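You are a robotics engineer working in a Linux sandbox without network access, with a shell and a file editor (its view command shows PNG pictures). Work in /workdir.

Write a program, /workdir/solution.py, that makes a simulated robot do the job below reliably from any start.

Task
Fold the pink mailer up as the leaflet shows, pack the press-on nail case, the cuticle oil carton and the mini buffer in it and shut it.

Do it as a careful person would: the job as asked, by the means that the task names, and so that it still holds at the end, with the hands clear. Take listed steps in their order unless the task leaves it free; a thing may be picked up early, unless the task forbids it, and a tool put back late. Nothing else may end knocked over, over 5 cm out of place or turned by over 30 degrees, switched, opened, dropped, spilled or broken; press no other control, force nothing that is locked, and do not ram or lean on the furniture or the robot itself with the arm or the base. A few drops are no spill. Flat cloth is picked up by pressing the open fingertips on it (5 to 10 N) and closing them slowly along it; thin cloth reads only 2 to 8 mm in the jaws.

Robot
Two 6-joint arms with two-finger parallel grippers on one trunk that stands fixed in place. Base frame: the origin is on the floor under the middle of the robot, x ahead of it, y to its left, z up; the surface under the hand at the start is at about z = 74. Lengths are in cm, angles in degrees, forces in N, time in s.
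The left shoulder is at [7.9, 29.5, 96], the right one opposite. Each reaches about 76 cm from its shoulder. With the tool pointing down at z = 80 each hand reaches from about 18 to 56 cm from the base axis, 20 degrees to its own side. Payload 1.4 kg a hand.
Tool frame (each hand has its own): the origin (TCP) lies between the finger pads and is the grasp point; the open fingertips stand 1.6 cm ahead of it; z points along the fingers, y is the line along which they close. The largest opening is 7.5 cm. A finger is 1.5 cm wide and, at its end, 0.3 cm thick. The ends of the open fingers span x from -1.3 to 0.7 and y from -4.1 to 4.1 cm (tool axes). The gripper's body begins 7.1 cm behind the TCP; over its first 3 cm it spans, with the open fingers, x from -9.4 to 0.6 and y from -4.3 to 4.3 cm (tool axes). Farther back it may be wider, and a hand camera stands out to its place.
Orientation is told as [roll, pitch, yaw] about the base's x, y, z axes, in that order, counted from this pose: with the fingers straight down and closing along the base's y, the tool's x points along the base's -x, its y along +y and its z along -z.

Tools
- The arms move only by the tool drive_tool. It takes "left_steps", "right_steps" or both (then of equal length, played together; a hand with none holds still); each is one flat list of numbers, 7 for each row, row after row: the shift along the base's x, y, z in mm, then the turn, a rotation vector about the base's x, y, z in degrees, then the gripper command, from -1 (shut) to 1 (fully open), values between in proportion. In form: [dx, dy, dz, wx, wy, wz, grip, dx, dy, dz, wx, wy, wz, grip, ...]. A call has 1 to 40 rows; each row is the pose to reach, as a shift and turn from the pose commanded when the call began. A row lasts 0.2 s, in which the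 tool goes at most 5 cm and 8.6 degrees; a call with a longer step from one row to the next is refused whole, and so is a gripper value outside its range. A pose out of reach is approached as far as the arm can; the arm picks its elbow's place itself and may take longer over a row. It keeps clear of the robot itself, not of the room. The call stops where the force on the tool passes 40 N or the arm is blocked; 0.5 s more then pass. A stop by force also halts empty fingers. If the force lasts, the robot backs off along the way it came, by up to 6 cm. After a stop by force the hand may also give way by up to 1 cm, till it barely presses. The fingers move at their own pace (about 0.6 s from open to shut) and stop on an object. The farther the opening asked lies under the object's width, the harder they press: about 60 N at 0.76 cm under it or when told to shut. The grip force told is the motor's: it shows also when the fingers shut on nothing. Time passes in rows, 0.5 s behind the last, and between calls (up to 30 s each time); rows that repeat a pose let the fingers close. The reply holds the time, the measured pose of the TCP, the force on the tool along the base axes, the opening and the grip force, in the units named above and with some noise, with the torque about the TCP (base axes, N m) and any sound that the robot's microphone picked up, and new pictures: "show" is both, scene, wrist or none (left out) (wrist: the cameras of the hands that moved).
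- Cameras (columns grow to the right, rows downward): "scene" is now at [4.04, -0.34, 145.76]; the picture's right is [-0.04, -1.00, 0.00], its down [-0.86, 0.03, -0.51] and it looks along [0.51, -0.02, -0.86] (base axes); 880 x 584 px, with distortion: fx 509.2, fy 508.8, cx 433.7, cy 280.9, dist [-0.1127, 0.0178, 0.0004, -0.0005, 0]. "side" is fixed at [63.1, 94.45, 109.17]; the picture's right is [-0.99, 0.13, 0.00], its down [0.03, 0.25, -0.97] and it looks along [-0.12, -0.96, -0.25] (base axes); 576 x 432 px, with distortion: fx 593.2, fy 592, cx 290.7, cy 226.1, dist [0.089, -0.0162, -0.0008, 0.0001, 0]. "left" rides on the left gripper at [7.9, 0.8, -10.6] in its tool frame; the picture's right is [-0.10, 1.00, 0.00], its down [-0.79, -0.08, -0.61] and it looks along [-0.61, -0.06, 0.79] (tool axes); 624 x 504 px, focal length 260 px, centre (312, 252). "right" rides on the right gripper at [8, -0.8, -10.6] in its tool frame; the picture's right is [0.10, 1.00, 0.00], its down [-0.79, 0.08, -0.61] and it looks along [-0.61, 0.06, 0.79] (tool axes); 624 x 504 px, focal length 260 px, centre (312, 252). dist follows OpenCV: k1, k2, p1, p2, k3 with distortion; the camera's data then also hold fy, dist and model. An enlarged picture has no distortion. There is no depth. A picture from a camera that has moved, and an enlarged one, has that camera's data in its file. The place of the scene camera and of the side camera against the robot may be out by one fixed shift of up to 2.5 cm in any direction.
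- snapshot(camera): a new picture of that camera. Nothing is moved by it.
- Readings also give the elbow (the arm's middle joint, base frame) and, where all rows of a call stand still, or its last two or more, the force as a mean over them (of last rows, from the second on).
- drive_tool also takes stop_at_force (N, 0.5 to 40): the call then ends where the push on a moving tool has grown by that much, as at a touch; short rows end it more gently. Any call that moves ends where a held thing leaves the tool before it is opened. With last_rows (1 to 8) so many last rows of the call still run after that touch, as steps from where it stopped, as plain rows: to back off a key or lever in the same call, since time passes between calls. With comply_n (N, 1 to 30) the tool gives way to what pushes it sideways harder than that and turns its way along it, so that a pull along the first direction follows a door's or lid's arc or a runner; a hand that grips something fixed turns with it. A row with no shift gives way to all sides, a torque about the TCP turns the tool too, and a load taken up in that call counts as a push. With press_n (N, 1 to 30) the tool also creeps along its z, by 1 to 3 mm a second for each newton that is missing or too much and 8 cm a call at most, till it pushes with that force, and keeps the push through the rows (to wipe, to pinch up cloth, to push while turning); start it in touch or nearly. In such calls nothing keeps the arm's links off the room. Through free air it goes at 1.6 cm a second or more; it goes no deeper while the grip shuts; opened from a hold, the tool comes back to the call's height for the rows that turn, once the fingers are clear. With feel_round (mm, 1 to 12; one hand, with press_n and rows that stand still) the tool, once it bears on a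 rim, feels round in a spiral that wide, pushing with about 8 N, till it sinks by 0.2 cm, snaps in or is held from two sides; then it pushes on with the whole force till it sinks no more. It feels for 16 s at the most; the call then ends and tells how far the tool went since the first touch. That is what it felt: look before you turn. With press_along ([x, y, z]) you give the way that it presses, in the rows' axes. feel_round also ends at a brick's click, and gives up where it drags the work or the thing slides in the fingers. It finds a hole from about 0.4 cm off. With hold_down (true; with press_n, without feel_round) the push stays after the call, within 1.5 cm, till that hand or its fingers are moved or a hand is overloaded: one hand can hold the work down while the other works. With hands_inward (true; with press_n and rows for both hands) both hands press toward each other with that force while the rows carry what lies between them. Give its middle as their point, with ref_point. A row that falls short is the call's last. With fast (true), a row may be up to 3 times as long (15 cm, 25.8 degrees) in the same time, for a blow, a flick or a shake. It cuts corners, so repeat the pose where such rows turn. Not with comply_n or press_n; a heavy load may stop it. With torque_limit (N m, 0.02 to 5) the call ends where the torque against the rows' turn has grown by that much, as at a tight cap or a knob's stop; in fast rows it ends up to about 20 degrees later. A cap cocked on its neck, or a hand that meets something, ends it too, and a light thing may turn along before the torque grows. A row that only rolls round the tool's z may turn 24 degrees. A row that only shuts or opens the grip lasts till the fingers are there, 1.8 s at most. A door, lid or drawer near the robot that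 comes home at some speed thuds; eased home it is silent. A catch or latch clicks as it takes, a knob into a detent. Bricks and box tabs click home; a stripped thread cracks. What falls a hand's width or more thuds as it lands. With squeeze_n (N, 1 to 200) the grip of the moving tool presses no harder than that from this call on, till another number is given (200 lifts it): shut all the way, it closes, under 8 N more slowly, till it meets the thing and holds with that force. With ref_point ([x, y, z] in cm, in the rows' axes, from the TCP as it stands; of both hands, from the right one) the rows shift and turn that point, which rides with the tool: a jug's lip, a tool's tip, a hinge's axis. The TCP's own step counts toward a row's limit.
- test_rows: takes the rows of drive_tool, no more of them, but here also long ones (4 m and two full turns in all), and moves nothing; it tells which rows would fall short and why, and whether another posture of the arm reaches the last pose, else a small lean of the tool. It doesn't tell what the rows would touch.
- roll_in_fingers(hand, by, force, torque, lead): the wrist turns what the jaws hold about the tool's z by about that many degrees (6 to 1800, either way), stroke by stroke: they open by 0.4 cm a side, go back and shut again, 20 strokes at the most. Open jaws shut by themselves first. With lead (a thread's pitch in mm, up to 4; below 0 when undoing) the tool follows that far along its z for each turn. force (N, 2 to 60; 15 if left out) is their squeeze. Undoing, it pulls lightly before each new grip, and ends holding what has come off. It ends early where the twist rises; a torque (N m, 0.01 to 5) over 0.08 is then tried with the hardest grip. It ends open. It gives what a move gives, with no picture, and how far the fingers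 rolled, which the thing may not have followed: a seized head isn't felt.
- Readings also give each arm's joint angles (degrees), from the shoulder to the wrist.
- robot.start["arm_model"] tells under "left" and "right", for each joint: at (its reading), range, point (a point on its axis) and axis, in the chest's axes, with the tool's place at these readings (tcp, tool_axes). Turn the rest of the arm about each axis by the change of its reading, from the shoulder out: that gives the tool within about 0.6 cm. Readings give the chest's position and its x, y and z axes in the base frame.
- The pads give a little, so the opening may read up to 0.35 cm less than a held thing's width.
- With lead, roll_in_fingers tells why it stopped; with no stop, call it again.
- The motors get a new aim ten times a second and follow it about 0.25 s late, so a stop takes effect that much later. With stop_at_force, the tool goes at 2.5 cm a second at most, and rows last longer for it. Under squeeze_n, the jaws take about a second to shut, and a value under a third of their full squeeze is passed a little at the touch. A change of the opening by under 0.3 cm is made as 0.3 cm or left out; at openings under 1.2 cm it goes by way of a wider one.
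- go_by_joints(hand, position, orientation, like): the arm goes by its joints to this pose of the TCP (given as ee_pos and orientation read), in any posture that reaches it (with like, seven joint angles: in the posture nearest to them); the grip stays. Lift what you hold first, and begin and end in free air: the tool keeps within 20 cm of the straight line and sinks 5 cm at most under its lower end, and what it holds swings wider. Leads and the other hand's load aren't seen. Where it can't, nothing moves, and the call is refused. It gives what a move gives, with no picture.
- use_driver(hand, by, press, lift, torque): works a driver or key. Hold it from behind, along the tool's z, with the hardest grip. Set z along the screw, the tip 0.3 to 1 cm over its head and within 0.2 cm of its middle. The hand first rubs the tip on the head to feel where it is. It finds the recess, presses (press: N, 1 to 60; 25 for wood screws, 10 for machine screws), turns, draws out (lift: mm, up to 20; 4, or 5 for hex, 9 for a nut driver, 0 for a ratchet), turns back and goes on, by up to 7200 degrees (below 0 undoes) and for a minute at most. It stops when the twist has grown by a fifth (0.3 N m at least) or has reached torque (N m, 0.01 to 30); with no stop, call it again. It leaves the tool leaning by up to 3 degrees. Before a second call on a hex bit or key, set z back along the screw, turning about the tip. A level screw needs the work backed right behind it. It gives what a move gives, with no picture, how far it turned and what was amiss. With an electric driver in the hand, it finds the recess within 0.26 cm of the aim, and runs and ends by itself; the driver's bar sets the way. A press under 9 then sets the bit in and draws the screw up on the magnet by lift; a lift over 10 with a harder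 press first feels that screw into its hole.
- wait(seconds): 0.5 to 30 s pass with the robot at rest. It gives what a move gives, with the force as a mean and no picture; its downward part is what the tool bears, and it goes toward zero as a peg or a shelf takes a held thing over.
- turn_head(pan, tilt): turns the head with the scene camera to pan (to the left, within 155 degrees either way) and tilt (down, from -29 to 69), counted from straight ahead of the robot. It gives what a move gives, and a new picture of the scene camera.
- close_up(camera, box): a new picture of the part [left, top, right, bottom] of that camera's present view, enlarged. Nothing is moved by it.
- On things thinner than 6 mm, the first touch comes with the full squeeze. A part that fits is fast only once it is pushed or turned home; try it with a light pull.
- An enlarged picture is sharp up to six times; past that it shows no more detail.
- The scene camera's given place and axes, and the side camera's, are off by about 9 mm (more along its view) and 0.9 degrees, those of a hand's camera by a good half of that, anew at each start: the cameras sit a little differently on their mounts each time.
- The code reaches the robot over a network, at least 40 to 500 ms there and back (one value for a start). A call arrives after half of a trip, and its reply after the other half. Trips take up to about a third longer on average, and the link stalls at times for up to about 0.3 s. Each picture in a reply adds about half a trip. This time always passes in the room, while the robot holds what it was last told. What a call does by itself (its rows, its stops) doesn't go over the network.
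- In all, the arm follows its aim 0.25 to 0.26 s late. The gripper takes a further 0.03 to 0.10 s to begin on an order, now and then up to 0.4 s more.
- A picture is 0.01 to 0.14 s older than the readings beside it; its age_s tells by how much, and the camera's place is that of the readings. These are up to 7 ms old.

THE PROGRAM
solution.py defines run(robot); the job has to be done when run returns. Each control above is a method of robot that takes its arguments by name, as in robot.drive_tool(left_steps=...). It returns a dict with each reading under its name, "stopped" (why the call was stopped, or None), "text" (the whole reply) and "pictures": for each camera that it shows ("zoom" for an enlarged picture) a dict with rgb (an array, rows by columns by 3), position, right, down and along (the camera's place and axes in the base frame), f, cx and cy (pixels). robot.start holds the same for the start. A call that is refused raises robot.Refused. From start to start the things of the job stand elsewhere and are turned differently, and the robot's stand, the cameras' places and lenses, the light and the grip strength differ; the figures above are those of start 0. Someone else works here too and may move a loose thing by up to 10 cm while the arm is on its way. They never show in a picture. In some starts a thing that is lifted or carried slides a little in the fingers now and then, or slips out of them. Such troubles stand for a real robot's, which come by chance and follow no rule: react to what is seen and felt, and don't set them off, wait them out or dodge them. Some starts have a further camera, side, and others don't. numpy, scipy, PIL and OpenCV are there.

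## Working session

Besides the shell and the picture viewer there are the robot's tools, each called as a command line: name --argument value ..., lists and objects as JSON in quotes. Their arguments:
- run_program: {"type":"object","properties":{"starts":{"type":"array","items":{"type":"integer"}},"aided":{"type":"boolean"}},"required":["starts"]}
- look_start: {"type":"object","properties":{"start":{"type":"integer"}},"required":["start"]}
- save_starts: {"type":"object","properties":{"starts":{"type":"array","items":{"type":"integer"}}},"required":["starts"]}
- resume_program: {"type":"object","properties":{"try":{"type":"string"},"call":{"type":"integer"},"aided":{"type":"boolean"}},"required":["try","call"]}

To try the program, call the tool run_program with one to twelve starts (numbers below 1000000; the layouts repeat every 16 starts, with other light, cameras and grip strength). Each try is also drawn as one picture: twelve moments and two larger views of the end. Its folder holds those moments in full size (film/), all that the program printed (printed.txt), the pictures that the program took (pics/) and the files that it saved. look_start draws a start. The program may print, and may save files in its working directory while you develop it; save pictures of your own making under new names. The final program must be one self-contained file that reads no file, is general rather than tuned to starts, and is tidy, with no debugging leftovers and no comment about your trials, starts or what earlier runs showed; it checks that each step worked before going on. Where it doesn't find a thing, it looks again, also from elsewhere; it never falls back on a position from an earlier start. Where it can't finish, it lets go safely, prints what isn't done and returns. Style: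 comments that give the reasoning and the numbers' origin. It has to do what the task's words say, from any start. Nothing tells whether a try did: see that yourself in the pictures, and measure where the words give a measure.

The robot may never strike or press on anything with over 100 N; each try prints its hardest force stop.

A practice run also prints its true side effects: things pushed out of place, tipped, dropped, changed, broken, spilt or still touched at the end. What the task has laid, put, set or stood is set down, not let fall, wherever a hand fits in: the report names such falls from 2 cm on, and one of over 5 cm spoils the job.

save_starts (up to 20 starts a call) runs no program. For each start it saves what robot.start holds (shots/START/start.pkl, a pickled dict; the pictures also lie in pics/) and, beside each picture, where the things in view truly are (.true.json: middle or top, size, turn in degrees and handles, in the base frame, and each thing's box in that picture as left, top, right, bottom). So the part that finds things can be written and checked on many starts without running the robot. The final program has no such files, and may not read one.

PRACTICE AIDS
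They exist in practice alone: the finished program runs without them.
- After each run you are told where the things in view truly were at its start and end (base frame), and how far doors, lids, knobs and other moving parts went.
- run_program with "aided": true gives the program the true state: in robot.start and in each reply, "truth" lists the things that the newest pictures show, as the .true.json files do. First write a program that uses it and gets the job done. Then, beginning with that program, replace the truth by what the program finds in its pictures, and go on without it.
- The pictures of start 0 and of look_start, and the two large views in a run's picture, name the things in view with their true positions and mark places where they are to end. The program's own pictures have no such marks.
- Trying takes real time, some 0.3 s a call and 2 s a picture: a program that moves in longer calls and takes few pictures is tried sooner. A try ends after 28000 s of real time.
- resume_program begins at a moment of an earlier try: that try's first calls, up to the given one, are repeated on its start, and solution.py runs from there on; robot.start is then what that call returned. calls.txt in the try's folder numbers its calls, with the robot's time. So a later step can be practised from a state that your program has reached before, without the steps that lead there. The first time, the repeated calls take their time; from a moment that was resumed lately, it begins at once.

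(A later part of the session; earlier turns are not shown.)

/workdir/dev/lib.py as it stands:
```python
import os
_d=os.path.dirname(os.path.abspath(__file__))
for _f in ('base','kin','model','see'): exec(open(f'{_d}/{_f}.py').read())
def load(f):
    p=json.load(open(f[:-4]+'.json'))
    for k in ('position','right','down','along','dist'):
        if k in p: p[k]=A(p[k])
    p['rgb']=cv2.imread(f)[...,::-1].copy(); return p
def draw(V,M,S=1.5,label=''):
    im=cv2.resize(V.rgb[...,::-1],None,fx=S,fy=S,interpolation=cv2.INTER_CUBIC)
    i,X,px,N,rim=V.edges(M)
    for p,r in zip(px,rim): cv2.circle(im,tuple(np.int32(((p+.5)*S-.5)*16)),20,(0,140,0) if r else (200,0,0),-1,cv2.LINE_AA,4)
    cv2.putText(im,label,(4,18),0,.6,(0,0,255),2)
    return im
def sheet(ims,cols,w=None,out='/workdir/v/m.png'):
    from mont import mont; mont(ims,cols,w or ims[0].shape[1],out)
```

```bash
cd /workdir/src; sed -n 200,400p h_ways.py
```

```text
    """A back ear is pinched and set upright together with its wall, which also holds the mailer."""
    name = 'bear' + side

    def steps(mailer, turn, spot):
        mailer = mailer.but(**{name: mailer.angle[name] + 4})
        p, R = pinch(mailer, name, turn, spot)
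        yield Step(p - 5 * R[..., 2], R, 2.6, ZERO, mailer)
        yield Step(p, R, 2.6, ZERO, mailer)
        for k in (0, 0.5, 1):
            state = mailer.but(back=(1 - k) * mailer.angle['back'] + k * 90)
            yield Step(*pinch(state, name, turn, spot), 0, -10 * k * UP, state)
    return Way(steps, in_plane((0, 1), range(-42, 43, 6)), [(SIGN[side] * u, 8.3) for u in (12.4, 13, 13.6)], ('fear' + side,), name)


def carry(name, out, slants, spots, goals, askew=0):
    """A panel is pinched and taken through goals, each a few angles of the creases that it hangs on."""
    def steps(mailer, turn, spot):
        before, mailer = mailer, mailer.but(**{name: mailer.angle[name] + askew})
        p, R = pinch(mailer, name, turn, spot)
        yield Step(p - 5.5 * R[..., 2], R, 4.5 + abs(askew) / 10, ZERO, before)
        yield Step(p, R, 4.5 + abs(askew) / 10, ZERO, before)
        yield Step(p, R, 0, ZERO, mailer)
        for goal in goals:
            for k in (1 / 3, 1 / 2, 1):
                mailer = mailer.but(**{n: (1 - k) * mailer.angle[n] + k * a for n, a in goal.items()})
                yield Step(*pinch(mailer, name, turn, spot), 0, ZERO, mailer)
    return Way(steps, in_plane(out, slants), spots, pinched=name)


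def hem(name):
    """Open jaws slide over a rim of the lid. One finger lays the flap over, and then they squeeze the fold flat."""
    out = vec(PANELS[name][2])

    def steps(mailer, turn, spot):
        R, rest = mailer.frame('lid')[0] @ turn, mailer.angle[name]
        for away, over, jaws, flap in ((4.8, 0.5, 5, rest), (2.3, 0.5, 5, rest), (-1, 0.5, 5, 112), (-1.7, 1.2, 3.6, 122), (-3, 1.2, 3.2, 137),
                                       (-3.1, 0.3, 0, 172), (-2.7, 2.7, WIDE, 96), (3.3, 2.7, WIDE, 96)):
            push = -5 * mailer.crease(name)[1] * (away < 0 < jaws < WIDE)
            yield Step(mailer.on('lid', spot + away * out, over) - TIP * R[..., 2], R, jaws, push, mailer.but(**{name: flap}))
    spots = [(u, 23.6) for u in (-3, 0, 3)] if name == 'tuck' else [(8.73 * out[0], 18.5)]
    return Way(steps, in_plane(out, SLANTS), spots, (name, 'lid'))


def press_top(side, force):
    """Shut fingertips stand on a finished side wall."""
    def steps(mailer, turn, spot):
        R = mailer.R @ turn
        p = mailer.on('base', spot, 6.3 + CARD / 2) - R[..., 2] * TIP + corner_drop(R)
        yield Step(p + 3 * UP, R, 0, ZERO, mailer)
        yield Step(p + UP, R, 0, ZERO, mailer)
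        yield Step(p, R, 0, -force * UP, mailer)
    return Way(steps, turns((SIGN[side], 0), (0, 15), (0, -15, 15, -30, 30), range(0, 360, 30)), [(SIGN[side] * 9.47, 0)],
               [layer + side for layer in ('outer', 'top', 'inner', 'fear', 'bear', 'wing')])


def astride(state, turn, lean, jaws, depth, force):
    """Jaws astride the ridge between lid and tuck flap, with the rear fingertip on the lid so far from that ridge."""
    R = rot(-state.u, lean) @ state.R @ turn
    return Step(state.on('lid', (0, 23.6 - depth), -CARD / 2) - fingertip(R, jaws, state.v), R, jaws, force * state.across('lid')[1], state)


def tuck_in():
    """One finger lowers the lid, and the other keeps the tuck flap bent so that it passes inside the front wall."""
    def steps(mailer, turn, spot):
        rest = mailer.angle['lid']
        for k, lid in enumerate(np.linspace(rest, max(rest, 45), 5)):
            lean, tuck = np.interp(lid, (-30, 45), (42, 0)), mailer.angle['tuck'] + 3 * k
            # By the law of sines, both fingertips touch at this depth.
            scale = 4.4 / cos(lid + lean)
            step = astride(mailer.but(lid=lid, tuck=tuck), turn, lean, scale * sin(tuck) + CARD, scale * sin(tuck + lid + lean - 90), min(k, 2))
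            if k == 0:
                yield step._replace(p=step.p - 6 * step.R[..., 2])
                yield step._replace(p=step.p - 2 * step.R[..., 2])
            yield step
        # From here on the fingertips stick where they are: the jaws' opening sets the flap, and the tool turns with the lid.
        on_flap, on_lid = np.reshape(spot, (-1, 2))[0]
        along, across = on_lid + on_flap * cos(122), on_flap * sin(122)
        for lid in (48, 56, 63, 69):
            yield astride(mailer.but(lid=lid, tuck=126), turn, 90 - lid - atan2(across, along), np.hypot(along, across) + CARD, on_lid, 3)
        for lid, lean, force in ((76, -16, 3), (82, -5, 4), (91, 6, 8)):
            yield astride(mailer.but(lid=lid, tuck=178 - lid), turn, lean, on_lid + 0.6, on_lid, force)
    return Way(steps, turns((0, 1), (0,), (0, -15, 15, -28, 28), (0, 180)), [(4.4, 5.2)], ('tuck', 'lid', 'front'))


def z_fold(bend, wing, lid):
    """The right wing, pinched, carries the lid's crease round the back wall's arc while the lid keeps its slope.

    A pinch slips at about 0.8 N m, so it is as near to that crease as the wing's shape allows.
    """
    def steps(mailer, turn, spot):
        p, R = pinch(mailer, 'wingR', turn, spot)
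        yield Step(p - 5.5 * R[..., 2], R, 3.5, ZERO, mailer)
        yield Step(p, R, 3.5, ZERO, mailer)
        rest, first = mailer.angle['back'], mailer.angle['back'] + mailer.angle['lid']
        for back in np.linspace(rest, bend, 8):
            slope = np.interp(back, (rest, bend), (first, lid))
            state = mailer.but(back=back, lid=slope - back, wingR=np.interp(back, (rest, rest + 30), (mailer.angle['wingR'], wing)))
            force = (crease_torque(19, back, rest) + crease_torque(17.5, max(back - slope, 0))) / 6.3
            yield Step(*pinch(state, 'wingR', turn, spot), 0, force * state.across('back')[1], state)
    return Way(steps, in_plane((1, 0), SLANTS), [(9.9, 15)], ('lid', 'table'), 'wingR', abs(wing - 92) / 60 + abs(lid - 40) / 60)


def pick_and_put(thing, goals=()):
    """Goods are taken by their long sides and set down at one of the goals, each a place and a turn in the mailer."""
    width, wide = thing.size[1], min(WIDE, thing.size[1] + 2.8)

    def steps(mailer, turn, spot):
        def pose(centre, Q, lean, jaws):
            R = Q @ spin(lean[..., None] * vec(1, 0, 0)) @ turn
            return centre + (0.25 + np.abs(R[..., 2:, 1]) * jaws / 2) * UP + corner_drop(R) - TIP * R[..., 2], R
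        p, R = pose(thing.centre, thing.R, spot[..., 0], wide)
        yield Step(p + 7 * UP, R, wide, ZERO, mailer)
        yield Step(p + 2.5 * UP, R, wide, ZERO, mailer)
        yield Step(p, R, wide, ZERO, mailer)
        yield Step(*pose(thing.centre, thing.R, spot[..., 0], width), width, ZERO, mailer)
        if goals:
            p, R = pose(mailer.on('base', spot[..., 2:4], CARD / 2), mailer.R @ spin(spot[..., 4:] * UP), spot[..., 1], width)
            yield Step(p + 7.7 * UP, R, width, ZERO, mailer)
            yield Step(p + 3 * UP, R, width + 0.9, ZERO, mailer)
            yield Step(p, R, width + 0.9, ZERO, mailer)
    # Jaws that lean across the thing still have to meet both its sides: one may be 0.9 cm higher than the other.
    most = atan2(0.9, width)
    spots = vec([(a, b, *goal) for a, b, goal in product((0, -most, most), (0, -16, 16), goals or [()])])
    cost = np.abs(spots[:, 0]) / most * 0.7 + np.abs(spots[:, 1]) / 50
    return Way(steps, turns((0, 1), (0,), (0, -15, 15, -30, 30), (0, 180)), spots, ('table', *SIZES), cost=cost)


HANDLES = {'wingR': [(10.6, 18.5)], 'wingL': [(-10.6, 18.5)], 'front': [(u, -8.6) for u in (-6.5, -4, 4, 6.5)]}
ON_LID = {side: press_on(list(product(s * vec(-5, -1, 3), (10, 15, 19)))) for side, s in SIGN.items()}
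BY_BACK = press_on(list(product((0, 2, 4, 6), (-2,))))
BY_FRONT = press_on(list(product((-3, 0, 3), (0, 2.5))), 17)
AT_SIDE = {side: take_wall('outer' + side, [(s * 12.6, v) for v in (-2, 0, 2)]) for side, s in SIGN.items()}
AT_FRONT = take_wall('front', HANDLES['front'])
AT_EAR = {side: take_ear(side) for side in SIGN}
Z_FOLDS = [z_fold(140, wing, lid) for wing in (94, 80) for lid in (24, 38)]
BEND_TUCK = carry('tuck', (0, 1), SLANTS, [(u, 25.6) for u in (-4, 0, 4)], [{'lid': -85, 'tuck': 140}, {'lid': -55, 'tuck': 78}], 25)


# ---------------------------------------------------------------- where to work

def apart(mailer, pose):
    """How far the mailer is from a pose; 4 degrees count as a centimetre."""
    return norm(np.r_[mailer.centre[:2] - pose[:2], wrap(mailer.yaw - pose[2]) / 4])


def handles(mailer):
    """The panels by which the mailer can be slid and turned."""
    return ['front'] if mailer.angle['front'] > 55 else [name for name in ('wingR', 'wingL') if mailer.angle[name] > 55]


def best_stand(space, mailer, home, works, inertia=0.5):
    """A score and a pose near home with room for all works; each is the angles that it starts from, its ways and its holds."""
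    def score(state, bonus, floor):
        bonus, room = bonus - 0.035 * apart(state, home), enough
        for k, (angles, ways, holds) in enumerate(works):
            if room + bonus > floor:
                plan = choose(space, state.but(**angles), ways, holds)
                room = min(room, plan.room if plan else -2)
                if room + bonus <= floor:
                    works.insert(0, works.pop(k))
        return room + bonus - 2 * (room < 0.2)
    works, enough = list(works), 1.3
    best = score(mailer, inertia, -np.inf), mailer
    states = [mailer.moved(vec(home[:2]) + shift, home[2] + turn) for shift in product(range(-15, 16, 3), repeat=2) for turn in range(-40, 41, 10)]
    free = (state for state in sorted(states, key=lambda state: apart(state, home)) if space.standing_room(state) > 1)
    for state in islice(free, 80):
        best = max(best, (score(state, 0, best[0]), state), key=lambda pair: pair[0])
    return best


def plan_slide(space, mailer, goal):
    """The grip that slides the mailer toward a goal, or as far as one grip reaches, on a curve that touches nothing."""
    def curve(x, y, hurry):
        k = np.linspace(0, 1, 9)
        bulge, turn = 4 * k * (1 - k), wrap(goal.yaw - mailer.yaw)
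        return list(map(mailer.moved, mailer.centre + np.outer(k, goal.centre - mailer.centre) + np.outer(bulge, (x, y, 0)), mailer.yaw + (k + hurry * bulge) * turn))

    def merit(shape):
        return sum(min(space.standing_room(state), 1.5) for state in curve(*shape)[1:-1]) - norm(shape) / 10
    path = curve(*max(product((0, -3, 3, -7, 7), (0, -3, 3, -7, 7), (0, -.25, .25)), key=merit))
    for n in (9, 7, 5, 3):
        ways = [take_wall(name, HANDLES[name], path[:n]) for name in handles(mailer)]
        force, jaws = (22, WIDE) if abs(wrap(goal.yaw - mailer.yaw)) > 5 else (12, 0)
        plan = choose(space, mailer, ways or [press_on(list(product((-5, 0, 5), (-3, 3, 9))), force, path[:n], jaws=jaws)], [])
        if plan and plan.room > 0.4:
            return plan
    raise Failed('no hand can slide the mailer to where there is room')
```

```bash
cd /workdir/src; cat k_pack.py l_job.py z_debug.py; cat lib.py
```

```text
# ---------------------------------------------------------------- packing

GOODS = (CASE, CARTON, BUFFER)
# Place and turn in the mailer, or their mirror image. They leave room for the fingers, the tuck flap and the wings.
PLACES = {CASE: (-2.8, 1.5, 0), CARTON: (-2, -3.1, 0), BUFFER: (5.4, 0.8, 90)}
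SOFT_GRIP = 6


class Packer(Folder):
    """Moving the goods from the tray into the mailer."""

    tray_home = None

    def find_goods(self):
        """Survey the table, and find each of the goods closely."""
        self.survey()
        view = self.head_view(gaze=self.gaze)
        for name in GOODS:
            thing, view = self.search(Thing(name, self.space.things[TRAY].centre + TRAY_FLOOR * UP, 0), view)
            self.space.things[name] = find(self.head_view(thing.centre + 10 * vec(list(product((-1, 1), (-1, 1), (0,))))), self.wood, thing, 2)[0]

    def is_packed(self, name):
        if name not in self.space.things:
            return False
        u, v, _ = self.mailer.local(self.space.things[name].corners()).T
        return np.abs(u).max() < 9.2 and -5.3 < v.min() and v.max() < 6.6

    def look_at(self, name, thing, radius):
        """Put a hand's pose right by where its camera shows a thing."""
        hand, view = self.hands[name], self.hand_view(name)
        seen, score = find(view, self.woods[name], thing, radius, 12)
        if score > 0.2:
            turn = rot(UP, np.clip(thing.yaw - seen.yaw, -8, 8))
            hand.shift, hand.turn = hand.shift + thing.centre - view.pivot - turn @ (seen.centre - view.pivot), turn @ hand.turn
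        return score > 0.2

    def drag_tray(self, goal):
        """Fingertips pull the tray by its floor, as nearly from ahead of its middle as they can, so that it keeps its turn."""
        tray = self.space.things[TRAY]
        spots, heading = vec(list(product((-5, -2.5, 0, 2.5, 5), np.arange(-8, 8.1, 4 / 3)))), (unit(goal - tray.centre) @ tray.R)[:2]
        spots = spots[np.argsort(np.abs(spots @ (-heading[1], heading[0])) - 0.3 * spots @ heading)[:22]]
        plan = self.prepare([press_on(spots, 10, [tray.moved(p, tray.yaw) for p in np.linspace(tray.centre, goal, 3)], tray)], [])
        if not self.look_at(plan.hand, tray, 3):
            raise Failed('the tray is not where it was')
        steps = plan.steps(self.mailer)
        self.touch_down(plan.hand, *steps[1:3])
        self.rig.move(plan.hand, steps[3:], stride=1.2)
        self.held = plan
        self.find_goods()

    def can_pick(self, thing):
        plan = choose(self.space, self.mailer, [pick_and_put(thing)], [])
        return plan and plan.room > 0.8

    def fetch_tray(self, name):
        """Draw the tray no farther than brings one of the goods well within reach."""
        things, table = self.space.things, self.space.table
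        tray, thing = things[TRAY], things[name]
        self.tray_home = tray.centre if self.tray_home is None else self.tray_home

        def cost(shift):
            X = np.concatenate([tray.underside() + k * shift for k in (0.5, 1)])
            room = min(table.map.read(table.free, X).min(), table.map.read(table.inside, X).min() + 1, *[self.mailer.gap(panel, X + UP).min() - 5 for panel in PANELS])
            reach = min(norm((thing.centre + shift - foot)[:2]) for foot in FOOT.values())
            return norm(shift) + 4 * max(reach - 49, 0) + 20 * max(1 - room, 0)
        shift = min(vec(list(product(range(-30, 11, 2), range(-20, 21, 2), (0,)))), key=cost)
        if norm(shift) < 2:
            raise Failed(f'no hand gets at the {name}')
        self.drag_tray(tray.centre + shift)

    def goals_for(self, name):
        u, v, yaw = PLACES[name]
        sides = [np.sign(self.mailer.local(self.space.things[CASE].centre)[0] * PLACES[CASE][0])] if name != CASE else (1, -1)
        return [(side * u, v, yaw + half) for side in sides for half in (0, 180)]

    def pick(self, plan, thing):
        rig, hand, steps = self.rig, self.hands[plan.hand], plan.steps(self.mailer)
        if not self.look_at(hand.name, thing, 3):
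            raise Failed(f'the {thing.name} is not where it was')
        rig.move(hand.name, steps[1:2], stride=1.5)
        self.look_at(hand.name, thing, 1.2)
        rig.move(hand.name, steps[1:2])
        rig.settle(hand.name, steps[1])
        rig.move(hand.name, [steps[2]._replace(push=-4 * UP)], stride=0.4)
        if self.feel(hand.name, thing.centre[2], 1.0) < -1.3:
            raise Failed(f'a finger came down on the {thing.name}')
        rig.go(hand.name, steps[3].p)
        rig.go(hand.name, jaws=0, squeeze_n=SOFT_GRIP, rest=4)
        if np.abs(hand.opening - thing.size[1:]).min() > 0.7:
            raise Failed(f'the jaws missed the {thing.name}')
        p, R = hand.pose
        self.space.things.pop(thing.name, None)
        self.space.loads[hand.name] = (thing.underside() - p) @ R
        rig.go(hand.name, p + 2.8 * UP, stride=0.8)

    def put(self, plan, thing):
        rig, hand, steps = self.rig, self.hands[plan.hand], plan.steps(self.mailer)
        # It stays low until it is beside the mailer, so that it would not fall far.
        beside = self.mailer.at(19 * np.sign(self.mailer.local(hand.pose[0])[0]), -1, steps[5].p[2] - TABLE)
        if self.space.room(hand.name, beside[None], steps[4].R[None], hand.opening, self.mailer)[0] > 1:
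            self.travel(hand.name, beside, steps[4].R)
        self.travel(hand.name, steps[4].p, steps[4].R)
        self.look(hand.name)
        rig.go(hand.name, steps[4].p, steps[4].R)
        self.set_down(hand.name, steps[6])

    def set_down(self, name, step):
        """Lower what a hand holds until it bears on what is under it, and only then let go."""
        rig, hand, over = self.rig, self.hands[name], Step(step.p + 3 * UP, step.R)
        rig.move(name, [over], stride=0.8)
        rig.settle(name, over, within=0.15)
        rig.go(name, hand.aim[0] - 3 * UP, push=-2.5 * UP, stride=0.4)
        p, R = hand.pose
        if p[2] > step.p[2] + 2.3:
            raise Failed('what the hand holds has caught on something')
        rig.go(name, jaws=hand.opening + 1.0, push=-1.5 * UP, rest=2)
        self.space.loads = {}
        rig.go(name, p + 8 * UP, stride=1)

    def pack(self, name):
        if name not in self.space.things:
            self.find_goods()
        if self.is_packed(name):
            return
        if not self.can_pick(self.space.things[name]) and self.space.things[TRAY].gap(self.space.things[name].centre) < 0:
            self.fetch_tray(name)
        thing = self.space.things[name]
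        way = pick_and_put(thing, self.goals_for(name))
        self.stand(FOR_PACKING, [({}, [way], [])])
        plan = self.prepare([way], [])
        self.pick(plan, thing)
        try:
            self.put(plan, thing)
        except Failed:
            if self.space.loads and self.hands[plan.hand].opening > 1:
                step = plan.steps(self.mailer)[3]
                self.travel(plan.hand, step.p + 3 * UP, step.R)
                self.set_down(plan.hand, step)
            raise
        self.find_goods()


# ---------------------------------------------------------------- the job

# The arms are short and their wrists turn little, so each stage has its own best place and turn for the base (x, y, yaw).
FOR_WING = {'R': (36, -12, -135), 'L': (32, -11, -88)}
FOR_WALLS, FOR_SIDES, FOR_PACKING, FOR_LID = (38, -12, -135), (40, -11, -92), (37, -9, -90), (37, -7, -158)
UPRIGHT_WING = 78
EARS = ('fearR', 'bearR', 'fearL', 'bearL')
SIDE_HOLDS = {'L': [AT_EAR['R']], 'R': [AT_SIDE['L']]}


def wall_creases(side):
    return [name + side for name in ('outer', 'top', 'inner')]


def wing_sweeps(name, rest):
    """A finger that fits under a low wing may lack the reach to fold it right over. Then it first raises it for a better one."""
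    return [sweep_over(name, 168, 10.6, rest)] + [sweep_over(name, 85, 10.6, rest, 1.3)] * (rest < 20)


def wing_works(mailer, side):
    name, holds = 'wing' + side, [ON_LID[side]]
    rest = mailer.angle[name]
    return ([({}, [flip_up(name, 12)], holds)] * (rest < 7)
            + [({name: angle}, wing_sweeps(name, angle), holds) for angle in {max(rest, 14), max(rest, 40)}])


def side_works(side):
    ears = dict.fromkeys(EARS, 85)
    return [(ears, [roll_over(side)], SIDE_HOLDS[side]), ({**ears, **dict.fromkeys(wall_creases(side), 90)}, [press_top(side, 14)], [])]


FRONT_WORKS = [({'back': 78, 'lid': -55}, ways, holds) for ways, holds in (([sweep_over('front', 150, 19, 0)], [BY_FRONT]), ([rock_back()], []))]


class Job(Packer):
    """The steps of the leaflet. The wings are bent first, because they are the only handles that the flat blank has."""

    def __init__(self, robot):
        super().__init__(robot)
        self.clicks, self.presses = dict.fromkeys(SIGN, 0), dict.fromkeys(SIGN, 0)
        self.flips = dict.fromkeys(SIGN, 0)

    def raise_wing(self):
        """The blank is hard to turn before it has a handle, so the wing that has more room as it lies comes first."""
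        def task(side):
            return (*FOR_WING[side][:2], FOR_WING[side][2] if handles(self.mailer) else self.mailer.yaw), wing_works(self.mailer, side)

        def merit(side):
            return best_stand(self.space, self.mailer, *task(side))[0] + 0.1 * (side == 'L') + self.mailer.angle['wing' + side]
        sides = [side for side in SIGN if self.mailer.angle['wing' + side] <= UPRIGHT_WING]
        side = sides[0] if len(sides) == 1 else max(sides, key=merit)
        name = 'wing' + side
        self.stand(*task(side))
        for _ in range(2):
            if self.mailer.angle[name] < 7:
                self.flips[side] += 1
                self.flip(name, [ON_LID[side]], (9, 11, 13, 15)[self.flips[side] % 4])
        if self.mailer.angle[name] >= 7:
            self.sweep(wing_sweeps(name, self.mailer.angle[name]), name, [ON_LID[side]])

    def raise_back(self):
        self.stand(FOR_WALLS, [({}, Z_FOLDS, [BY_BACK])] + FRONT_WORKS)
        self.back_wall()
        self.survey(back=15, lid=15)

    def raise_front(self):
        self.stand(FOR_WALLS, FRONT_WORKS)
        self.sweep([sweep_over('front', 150, 19, self.mailer.angle['front'])], 'front', [BY_FRONT])

    def turn_ear(self, name):
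        self.stand(FOR_SIDES, [({}, [swing_in(ear, 152)], [AT_FRONT]) for ear in EARS[EARS.index(name):]] + side_works('L')[:name == EARS[0]])
        self.swing(name, 152, [AT_FRONT])

    def square_ears(self):
        """Once the walls are locked, an ear that stands out over the right flap can't give way to it, so it is bent right over."""
        ears = [name for name in EARS[:2] if self.mailer.angle[name] < 90]
        self.stand(FOR_SIDES, [({}, [swing_in(ear, 174)], SIDE_HOLDS['R']) for ear in ears] + side_works('R'))
        for ear in ears:
            self.swing(ear, 174, SIDE_HOLDS['R'])

    def wall_stands(self, side):
        outer, top, inner = (self.mailer.angle[name] for name in wall_creases(side))
        return outer > 78 and top + inner > 160

    def close_side(self, side):
        clicks = self.rig.clicks
        if not self.wall_stands(side):
            if side == 'R' and self.mailer.angle['outerR'] < 20:
                self.square_ears()
            self.stand(FOR_SIDES, side_works(side))
            self.side_wall(side, SIDE_HOLDS[side])
        else:
            self.press_tabs(side, 14 + 5 * self.presses[side])
            self.presses[side] += 1
        self.clicks[side] += self.rig.clicks - clicks
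        self.survey(**{'outer' + side: 24, 'inner' + side: 24})

    def fold_tuck(self):
        self.stand(FOR_LID, [({}, [BEND_TUCK], [AT_FRONT])] * (self.mailer.angle['tuck'] < 45) + [({'tuck': 55}, [hem('tuck')], [AT_FRONT])])
        if self.mailer.angle['tuck'] < 45:
            self.bend_tuck()
        if self.mailer.angle['tuck'] >= 45:
            self.hem('tuck')

    def close_lid(self):
        if self.mailer.angle['tuck'] < 76:
            self.fold_tuck()
        self.stand(FOR_LID, [({}, [tuck_in()], [])])
        self.shut()
        self.mailer = self.mailer.but(lid=90, tuck=90)
        self.survey(lid=20, tuck=10)

    def steps(self):
        """Each step: its name, whether it is done, the work, and the creases that are in doubt when the work breaks off."""
        def bent(name, least):
            return lambda: self.mailer.angle[name] > least
        yield 'find the mailer', lambda: self.mailer is not None, self.survey, {}
        for some in (any, all):
            yield ('bend the wings', lambda some=some: some(self.mailer.angle['wing' + side] > UPRIGHT_WING for side in SIGN),
                   self.raise_wing, {'wingR': 26, 'wingL': 26})
        yield 'raise the back wall', bent('back', 52), self.raise_back, {'back': 20, 'lid': 20, 'wingR': 10}
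        yield 'raise the front wall', bent('front', 66), self.raise_front, {'front': 26, 'fearR': 11, 'fearL': 11}
        for ear in EARS:
            yield 'turn the ears in', bent(ear, 68), partial(self.turn_ear, ear), {ear: 24}
        for side in 'LR':
            yield ('roll the side walls in', lambda side=side: self.wall_stands(side) and (self.clicks[side] > 1 or self.presses[side] > 1),
                   partial(self.close_side, side), {'outer' + side: 24, 'inner' + side: 24})
        for name in GOODS:
            yield 'pack the ' + name, partial(self.is_packed, name), partial(self.pack, name), {}
        yield ('put the tray back', lambda: self.tray_home is None or norm(self.space.things[TRAY].centre - self.tray_home) < 2.5,
               lambda: self.drag_tray(self.tray_home), {})
        yield 'fold the tuck flap', bent('tuck', 80), self.fold_tuck, {'lid': 12, 'tuck': 25}
        yield 'shut the lid', bent('lid', 83), self.close_lid, {'lid': 25, 'tuck': 20}

    def recover(self, creases):
        for _ in range(3):
            try:
                self.back_off()
                self.space.things = {name: thing for name, thing in self.space.things.items() if name == TRAY}
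                self.survey(**creases)
                return
            except Failed as trouble:
                print(f'While getting clear: {trouble}.')

    def ensure(self, text, done, work, creases):
        """Work until a step is done; after any trouble, get clear and look at everything again."""
        for _ in range(7):
            if done():
                return True
            try:
                work()
            except Failed as trouble:
                print(f'Trying to {text}: {trouble}.')
                self.recover(creases)
        return done()

    def do(self):
        steps = list(self.steps())
        for k, step in enumerate(steps):
            if not self.ensure(*step):
                self.recover({})
                print('Not done: ' + ', '.join(dict.fromkeys(text for text, *_ in steps[k:])) + '.')
                return
        print('The mailer is folded, packed and shut.')


def run(robot):
    Job(robot).do()
import pickle, time, zlib, base64, traceback, builtins
np.set_printoptions(precision=1, suppress=True, linewidth=200)
RESUME=None; STOP_AT=None; MAX_TRIES=7; WATCH=None
SHORT={'fw':'front','bw':'back','lfe':'fearL','rfe':'fearR','lbe':'bearL','rbe':'bearR','low':'outerL','row':'outerR','lwt':'topL','rwt':'topR','liw':'innerL','riw':'innerR','l':'lid','llw':'wingL','rlw':'wingR','tf':'tuck'}
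LOG=open('log.txt','w',buffering=1)
def print(*a): builtins.print(' '.join(' '.join(map(str,a)).split()).replace('[ ','[').replace('. ',' ').replace('.]',']').replace(' ]',']'),file=LOG)
class Spy:
    def __init__(s,robot):
        s._r=robot; s.n=0; s.T={}; s.start=robot.start; s.Refused=robot.Refused; s.take(robot.start); s.t=0
    def take(s,r):
        for t in r.get('truth',[]): s.T[t['name']]=t
        s.t=r.get('t',0) or s.__dict__.get('t',0)
    def __getattr__(s,k):
        f=getattr(s._r,k)
        def call(**kw):
            s.n+=1; r=f(**kw); s.take(r)
            ex=' / '.join(l for l in r['text'].split('\n') if not l.startswith(('t:','left_','right_','chest','head pan','left joints allow','right joints allow','picture','truth','stops so far')) and l.strip())
            if ex and k=='drive_tool': print(' >>',s.n,ex[:150])
            return r
        return call
def holds_table():
    return {**{k:v for k,v in globals().items() if isinstance(v,Way)},**{k+n:w for k,v in globals().items() if isinstance(v,dict) and k.isupper() for n,w in v.items() if isinstance(w,Way)}}
def enc(o):
    if isinstance(o,Way): return ('#way',[k for k,v in holds_table().items() if v is o][0])
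    if type(o).__name__ in ('Hand','Space','Table','Map','Thing','Mailer','Plan'): return ('#obj',type(o).__name__,enc(o.__dict__))
    if isinstance(o,dict): return {k:enc(v) for k,v in o.items()}
    if isinstance(o,np.ndarray) and o.size>9999: return ('#zero',o.shape) if o.ndim==3 else o.round(1).clip(-30,30)
    return o
def dec(o):
    if isinstance(o,dict): return {k:dec(v) for k,v in o.items()}
    if isinstance(o,tuple) and o and isinstance(o[0],str):
        if o[0]=='#way': return holds_table()[o[1]]
        if o[0]=='#zero': return np.zeros(o[1],np.uint8)
        if o[0]=='#obj': c=globals()[o[1]]; x=c.__new__(c); x.__dict__.update(dec(o[2])); return x
    return o
class Quit(Exception): pass
class J(Job):
    def __init__(s,robot):
        st=pickle.loads(zlib.decompress(base64.b64decode(RESUME))) if RESUME and robot.start.get('t',1)>0 else None
        if st: robot.start.update({h+k:v for h in HANDS for k,v in (('_ee_pos',(30,0,90)),('_orientation',(0,0,0)),('_opening',0),('_ft_force',(0,0,0))) if h+k not in robot.start})
        if st: robot.start['pictures']={h:dict(rgb=np.full((99,99,3),128,np.uint8),position=vec(50,0,130),along=-UP,right=vec(0,-1,0),down=vec(-1,0,0),f=50,cx=50,cy=50) for h in HANDS}
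        s.spy=Spy(robot); super().__init__(s.spy); s.marks={}; s.old={}; s.t0=time.time(); s.k=0; s.k0=0
        if st:
            s.spy.n=st['n']; s.spy.T={**st['T'],**s.spy.T}; s.k0=st['k']; d=dec(st['job'])
            for h in HANDS: s.hands[h].__dict__.update(d['hands'][h].__dict__)
            s.space.__dict__.update(d['space'].__dict__); s.__dict__.update({k:v for k,v in d.items() if k not in ('hands','space')})
            if s.mailer: s.old=dict(s.mailer.angle)
        f0=s.rig.follow
        def follow(name,steps,**kw):
            n=s.spy.n; M=f0(name,steps,**kw); k=[k for k in PANELS if abs(steps[0].mailer.angle[k]-steps[-1].mailer.angle[k])>1]
            if s.spy.T: s.rig.picture(name)
            print(f' {n}-{s.spy.n} follow',*[f'{c} {M.angle[c]:.0f}/{s.true().angle[c]:.0f}' for c in k],s.hands[name].force@M.R,s.changes()); return M
        s.rig.follow=follow; m0=s.rig.move; TR=open('trace.txt','w',buffering=1)
        def move(name,steps,*a,**kw):
            try: m0(name,steps,*a,**kw)
            finally:
                h,M=s.hands[name],s.mailer; ex=''
                if WATCH and WATCH(s,name): s.rig.picture(name); ex=s.changes()
                if M: builtins.print(' '.join(f"{s.spy.n} {name[0]} tip{M.local(h.pose[0]+TIP*h.pose[1][:,2])} lag{(h.aim[0]-h.pose[0])@M.R} {(rotvec(h.aim[1]@h.pose[1].T)@M.R).round()} push{(h.push@M.R).round()} F{(h.force@M.R).round()} o{h.opening} {ex}".split()).replace('[ ','[').replace('. ',' ').replace('.]',']').replace(' ]',']'),file=TR)
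        s.rig.move=move
    def true(s):
        T=s.spy.T
        if not T: return s.mailer
        m=T['pink mailer']
        return Mailer(m['centre'],m['yaw'],**{SHORT[''.join(w[0] for w in n.split()[2:])]:t['now'] for n,t in T.items() if 'now' in t and n.startswith('pink mailer')})
    def changes(s):
        M=s.true(); now={**M.angle,'x':M.centre[0]*3,'y':M.centre[1]*3,'yaw':M.yaw}; d={k:v for k,v in now.items() if abs(v-s.old.get(k,0))>2}; s.old.update(d); t=s.spy.T and s.spy.T['pink mailer']['tilt']
        return '{'+' '.join([f'{k}={v/3:.1f}' if k in 'xy' else f'{k}={v:.0f}' for k,v in d.items()]+[f'TILT {t}']*bool(t))+'}' if d or t else ''
    def errors(s,creases=()):
        T,M=s.true(),s.mailer; e=M.centre-T.centre
        return ' '.join([f'{k}~{M.angle[k]:.0f}/{T.angle[k]:.0f}' for k in PANELS if k in creases or abs(M.angle[k]-T.angle[k])>6]+[f'd{e[:2]}{wrap(M.yaw-T.yaw):.0f}',s.changes()])
    def draw(s,view,M,tag=''):
        im=view.rgb[...,::-1].copy(); im[view.blind>0]=im[view.blind>0]*.7
        i,X,px,N,rim,*_=view.edges(M)
        for p,r in zip(px,rim): cv2.circle(im,tuple(np.int32(p*16)),20,(0,140,0) if r else (200,0,0),-1,cv2.LINE_AA,4)
        for t in s.space.things.values():
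            if (unit(t.corners()-view.camera['position'])@view.camera['along']).min()>.3:
                for p in project(view.camera,t.corners()): cv2.circle(im,tuple(np.int32(p*16)),30,(0,0,255),-1,cv2.LINE_AA,4)
        cv2.imwrite(f'fit{s.spy.n:04d}{tag}.jpg',im)
    def keep(s,view,tag):
        pickle.dump(dict(cam={k:v for k,v in view.given.items() if k!='rgb'},jpg=cv2.imencode('.jpg',view.rgb[...,::-1],[1,97])[1],blind=np.packbits(view.blind>0),pivot=view.pivot,turn=view.turn,shift=view.shift,
            M=enc(s.mailer),T=s.spy.T,wood=s.wood),open(f'view{s.spy.n:04d}{tag}.pkl','wb')); s.views[tag[0]=='h']=view; return view
    views={}
    def hand_view(s,name): return s.keep(super().hand_view(name),name[0])
    def head_view(s,*a,**k): return s.keep(super().head_view(*a,**k),'h')
    def seen(s,f,name,creases):
        h=s.hands[name]; a=h.shift
        try: getattr(super(),f)(name,**creases)
        finally:
            s.draw(s.views[0],s.mailer)
            if f=='measure': s.draw(s.views[1],s.mailer,'h')
            print(f' {s.spy.n} {f} {name[0]} by{norm(h.shift-a):.1f} {h.shift}{rotvec(h.turn).round()}',s.errors(creases))
    def look(s,name,**creases): s.seen('look',name,creases)
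    def measure(s,name,**creases): s.seen('measure',name,creases)
    def take_stock(s,**creases):
        super().take_stock(**creases); s.draw(s.views[1],s.mailer,'h'); print(f' {s.spy.n} stock',s.errors(creases))
    def find_goods(s):
        super().find_goods(); s.draw(s.views[1],s.mailer,'h'); T=s.spy.T
        print(f' {s.spy.n} goods',*[f"{n.split()[-1]}{s.mailer.local(t.centre)}{wrap(t.yaw-s.mailer.yaw,180):.0f}"+(f" e{t.centre+t.size*UP/2-T[n]['centre']}{wrap(t.yaw-T[n]['yaw'],180):.0f}" if n in T else '') for n,t in s.space.things.items()])
    def look_at(s,name,thing,radius):
        h=s.hands[name]; a=h.shift; r=super().look_at(name,thing,radius); print(f' {s.spy.n} look_at {r} by{norm(h.shift-a):.1f} {h.shift}{rotvec(h.turn).round()}'); return r
    def feel(s,name,level,most):
        e=super().feel(name,level,most); print(f' {s.spy.n} feel {e:.2f}'); return e
    def grip(s,plan,name):
        r=super().grip(plan,name); print(f' {s.spy.n} grip {name} {s.hands[plan.hand].opening}'); return r
    def plan(s,ways,holds):
        plan=super().plan(ways,holds); M=s.mailer
        def say(pl):
            R=M.R.T@pl.steps(M)[-1].R; return f'{pl.hand[0]} {pl.way.spot[pl.i]} z{R[:,2]} x{R[:,0]}'
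        print(f'{s.spy.n} PLAN {plan.way.steps.__qualname__.split(".")[0]} {plan.room:.1f}',say(plan),'| '+say(plan.hold) if plan.hold else ''); return plan
    def ensure(s,text,done,work,creases):
        s.k+=1; tries=[0]
        if s.k<s.k0: return True
        if STOP_AT and STOP_AT in text: s.mark(text); raise Quit
        def marked():
            s.mark(text); tries[0]+=1
            if tries[0]>MAX_TRIES: raise Quit
            work()
        return super().ensure(text,done,marked,creases)
    def mark(s,tag):
        job={k:v for k,v in s.__dict__.items() if k not in ('spy','rig','marks','old','t0','k','k0')}
        s.marks[s.spy.n]=base64.b64encode(zlib.compress(pickle.dumps(dict(n=s.spy.n,T=s.spy.T,k=s.k,job=enc(job)))))
        pickle.dump(s.marks,open('state.pkl','wb')); print(f'== {s.spy.n} {tag} ({time.time()-s.t0:.0f}s, t={s.spy.t:.0f})'); s.last=tag
def run(robot):
    j=J(robot)
    try: j.do()
    except Quit: pass
    except Exception: print('CRASH',traceback.format_exc()[-700:])
    builtins.print(open('log.txt').read().splitlines()[-1][-300:])
import glob as _g, json, os, sys, time, pickle
for _f in sorted(_g.glob('/workdir/src/[a-p]_*.py')): exec(compile(open(_f).read(), _f, 'exec'))
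np.set_printoptions(precision=2, suppress=True, linewidth=200)
def load(f):
    p=json.load(open(f[:-4]+'.json'))
    for k in ('position','right','down','along','dist'):
        if k in p: p[k]=vec(p[k])
    p['rgb']=cv2.imread(f)[...,::-1].copy(); return p
def sheet(ims,cols,w=None,out='/workdir/v/m.png'):
    sys.path.append('/workdir/dev'); from mont import mont; mont(ims,cols,w or ims[0].shape[1],out)
def why(S,M,way,top=3,hands=HANDS):
    steps=list(way.steps(M,way.turn,way.spot))
    for h in hands:
        rows=[]
        for i in range(len(way.turn)):
            c={}
            for k,st in enumerate(steps):
                X,r,m=body(h,st.p[i],st.R[i],st.jaws); q=ik(h,st.p[i],st.R[i])[0]; lim=np.minimum(q-RANGES[:,0],RANGES[:,1]-q)
                d={('J%d'%(lim.argmin()+1) if lim.min()<=m+1e-6 else 'reach'):((m-3)/5,'')}
                off=np.maximum(CHEST[0]-X,X-CHEST[1])
                G={'chest':norm(np.maximum(off,0))+np.minimum(off.max(-1),0),'table':X[:,2]-TABLE+way.allowance('table')}
                G.update({'thing%d'%n:t.gap(X) for n,t in enumerate([S.table,*S.things.values()])})
                G.update({n:(st.mailer.gap(n,X)+way.allowance(n)-r)*WORTH+r for n in PANELS if st.mailer.outline(n)[:,2].max()>TABLE+.5})
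                for n,g in G.items(): b=(g-r).argmin(); d[n]=((g-r)[b],str(BALLS[b,:3].round()).replace('. ',' ') if b<len(BALLS) else 'arm')
                for n,(v,b) in d.items():
                    if n not in c or v<c[n][0]: c[n]=(v,k,b)
            w=sorted(c.items(),key=lambda e:e[1][0])[:3]; rows.append((w[0][1][0],i,w))
        for v,i,w in sorted(rows,key=lambda e:-e[0])[:top]:
            R=M.R.T@steps[1].R[i]; print('  ',h[0],i,'z',R[:,2].round(1),'x',R[:,0].round(1),way.spot[i],*[f'{n} {a:.1f}@{k}{b}' for n,(a,k,b) in w])
def top(p,z=74):
    X,Y=np.meshgrid(np.arange(105,10,-1/2),np.arange(62,-72,-1/2),indexing='ij')
    m=project(p,np.stack([X,Y,0*X+z],-1).reshape(-1,3)).reshape(*X.shape,2)
    return lambda im:cv2.remap(im,np.float32(m),None,1)
def shot(s,cam='scene',run=102): return load(sorted(_g.glob(f'/workdir/runs/{run}_start{s}/pics/*{cam}.png'))[-1])
def truth(s): return {t['name']:t for t in json.load(open(f'/workdir/shots/{s}/pics/000_scene.true.json'))['things']}
SET=(0,1,2,3,4,5,6,7,8,11,12,14)
def headview(p):
    v=View(p); cv2.fillPoly(v.blind,[np.int32(project(p,vec([(18,y,85.4) for y in range(-45,46,5)]+[(0,45,85.4),(0,-45,85.4)])))],1); return v
def survey(s):
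    v=headview(shot(s)); w=v.wood=wood_colour(v); M,q=find(v,w,Mailer((45,-5),0),40); M,f=fit(v,M,turn=.6,shift=1.5,place=9,yaw=9)
    tray,qt=find(v,w,Thing(TRAY,vec(55,5,TABLE),0),40,90); return v,M,tray,Table(v,w,M,tray),(q,f,qt)

def state(run,n):
    import zlib,base64
    src=open('/workdir/src/z_debug.py').read(); exec(src[src.index('def holds_table'):src.index('class Quit')],globals())
    st=pickle.loads(zlib.decompress(base64.b64decode(pickle.load(open(f'/workdir/runs/{run}/state.pkl','rb'))[n])))
    j=Job.__new__(Job); j.__dict__.update(dec(st['job'])); return j
def view(run,n):
    src=open('/workdir/src/z_debug.py').read(); exec(src[src.index('SHORT='):src.index('LOG=')]+src[src.index('def holds_table'):src.index('class Quit')],globals())
    f=n if isinstance(n,str) else _g.glob(f'/workdir/runs/{run}/view{n:04d}*.pkl')[0]
    d=pickle.load(open(f,'rb')); v=View({**d['cam'],'rgb':cv2.imdecode(d['jpg'],1)[...,::-1].copy()},d['pivot']); v.turn,v.shift,v.wood=d['turn'],d['shift'],d['wood']
    v.blind=np.float32(np.unpackbits(d['blind'])[:v.pink.size].reshape(v.pink.shape)); v.M=dec(d['M']); v.truth=T=d['T']
    if T: m=T['pink mailer']; v.T=Mailer(m['centre'],m['yaw'],**{SHORT[''.join(w[0] for w in n.split()[2:])]:t['now'] for n,t in T.items() if 'now' in t and n.startswith('pink mailer')})
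    return v
def draw(v,M):
    im=v.rgb[...,::-1].copy(); im[v.blind>0]=im[v.blind>0]*.7; i,X,px,N,rim,*_=v.edges(M)
    for p,r in zip(px,rim): cv2.circle(im,tuple(np.int32(p*16)),20,(0,140,0) if r else (200,0,0),-1,cv2.LINE_AA,4)
    return im
def tabim(v,tab):
    im=np.uint8(np.dstack([tab.map.of(v,v.rgb[...,k]) for k in (2,1,0)])); im[tab.free<0,2]=255; im[tab.inside<0]//=2; return im[::-1,::-1][20:215].copy()
```

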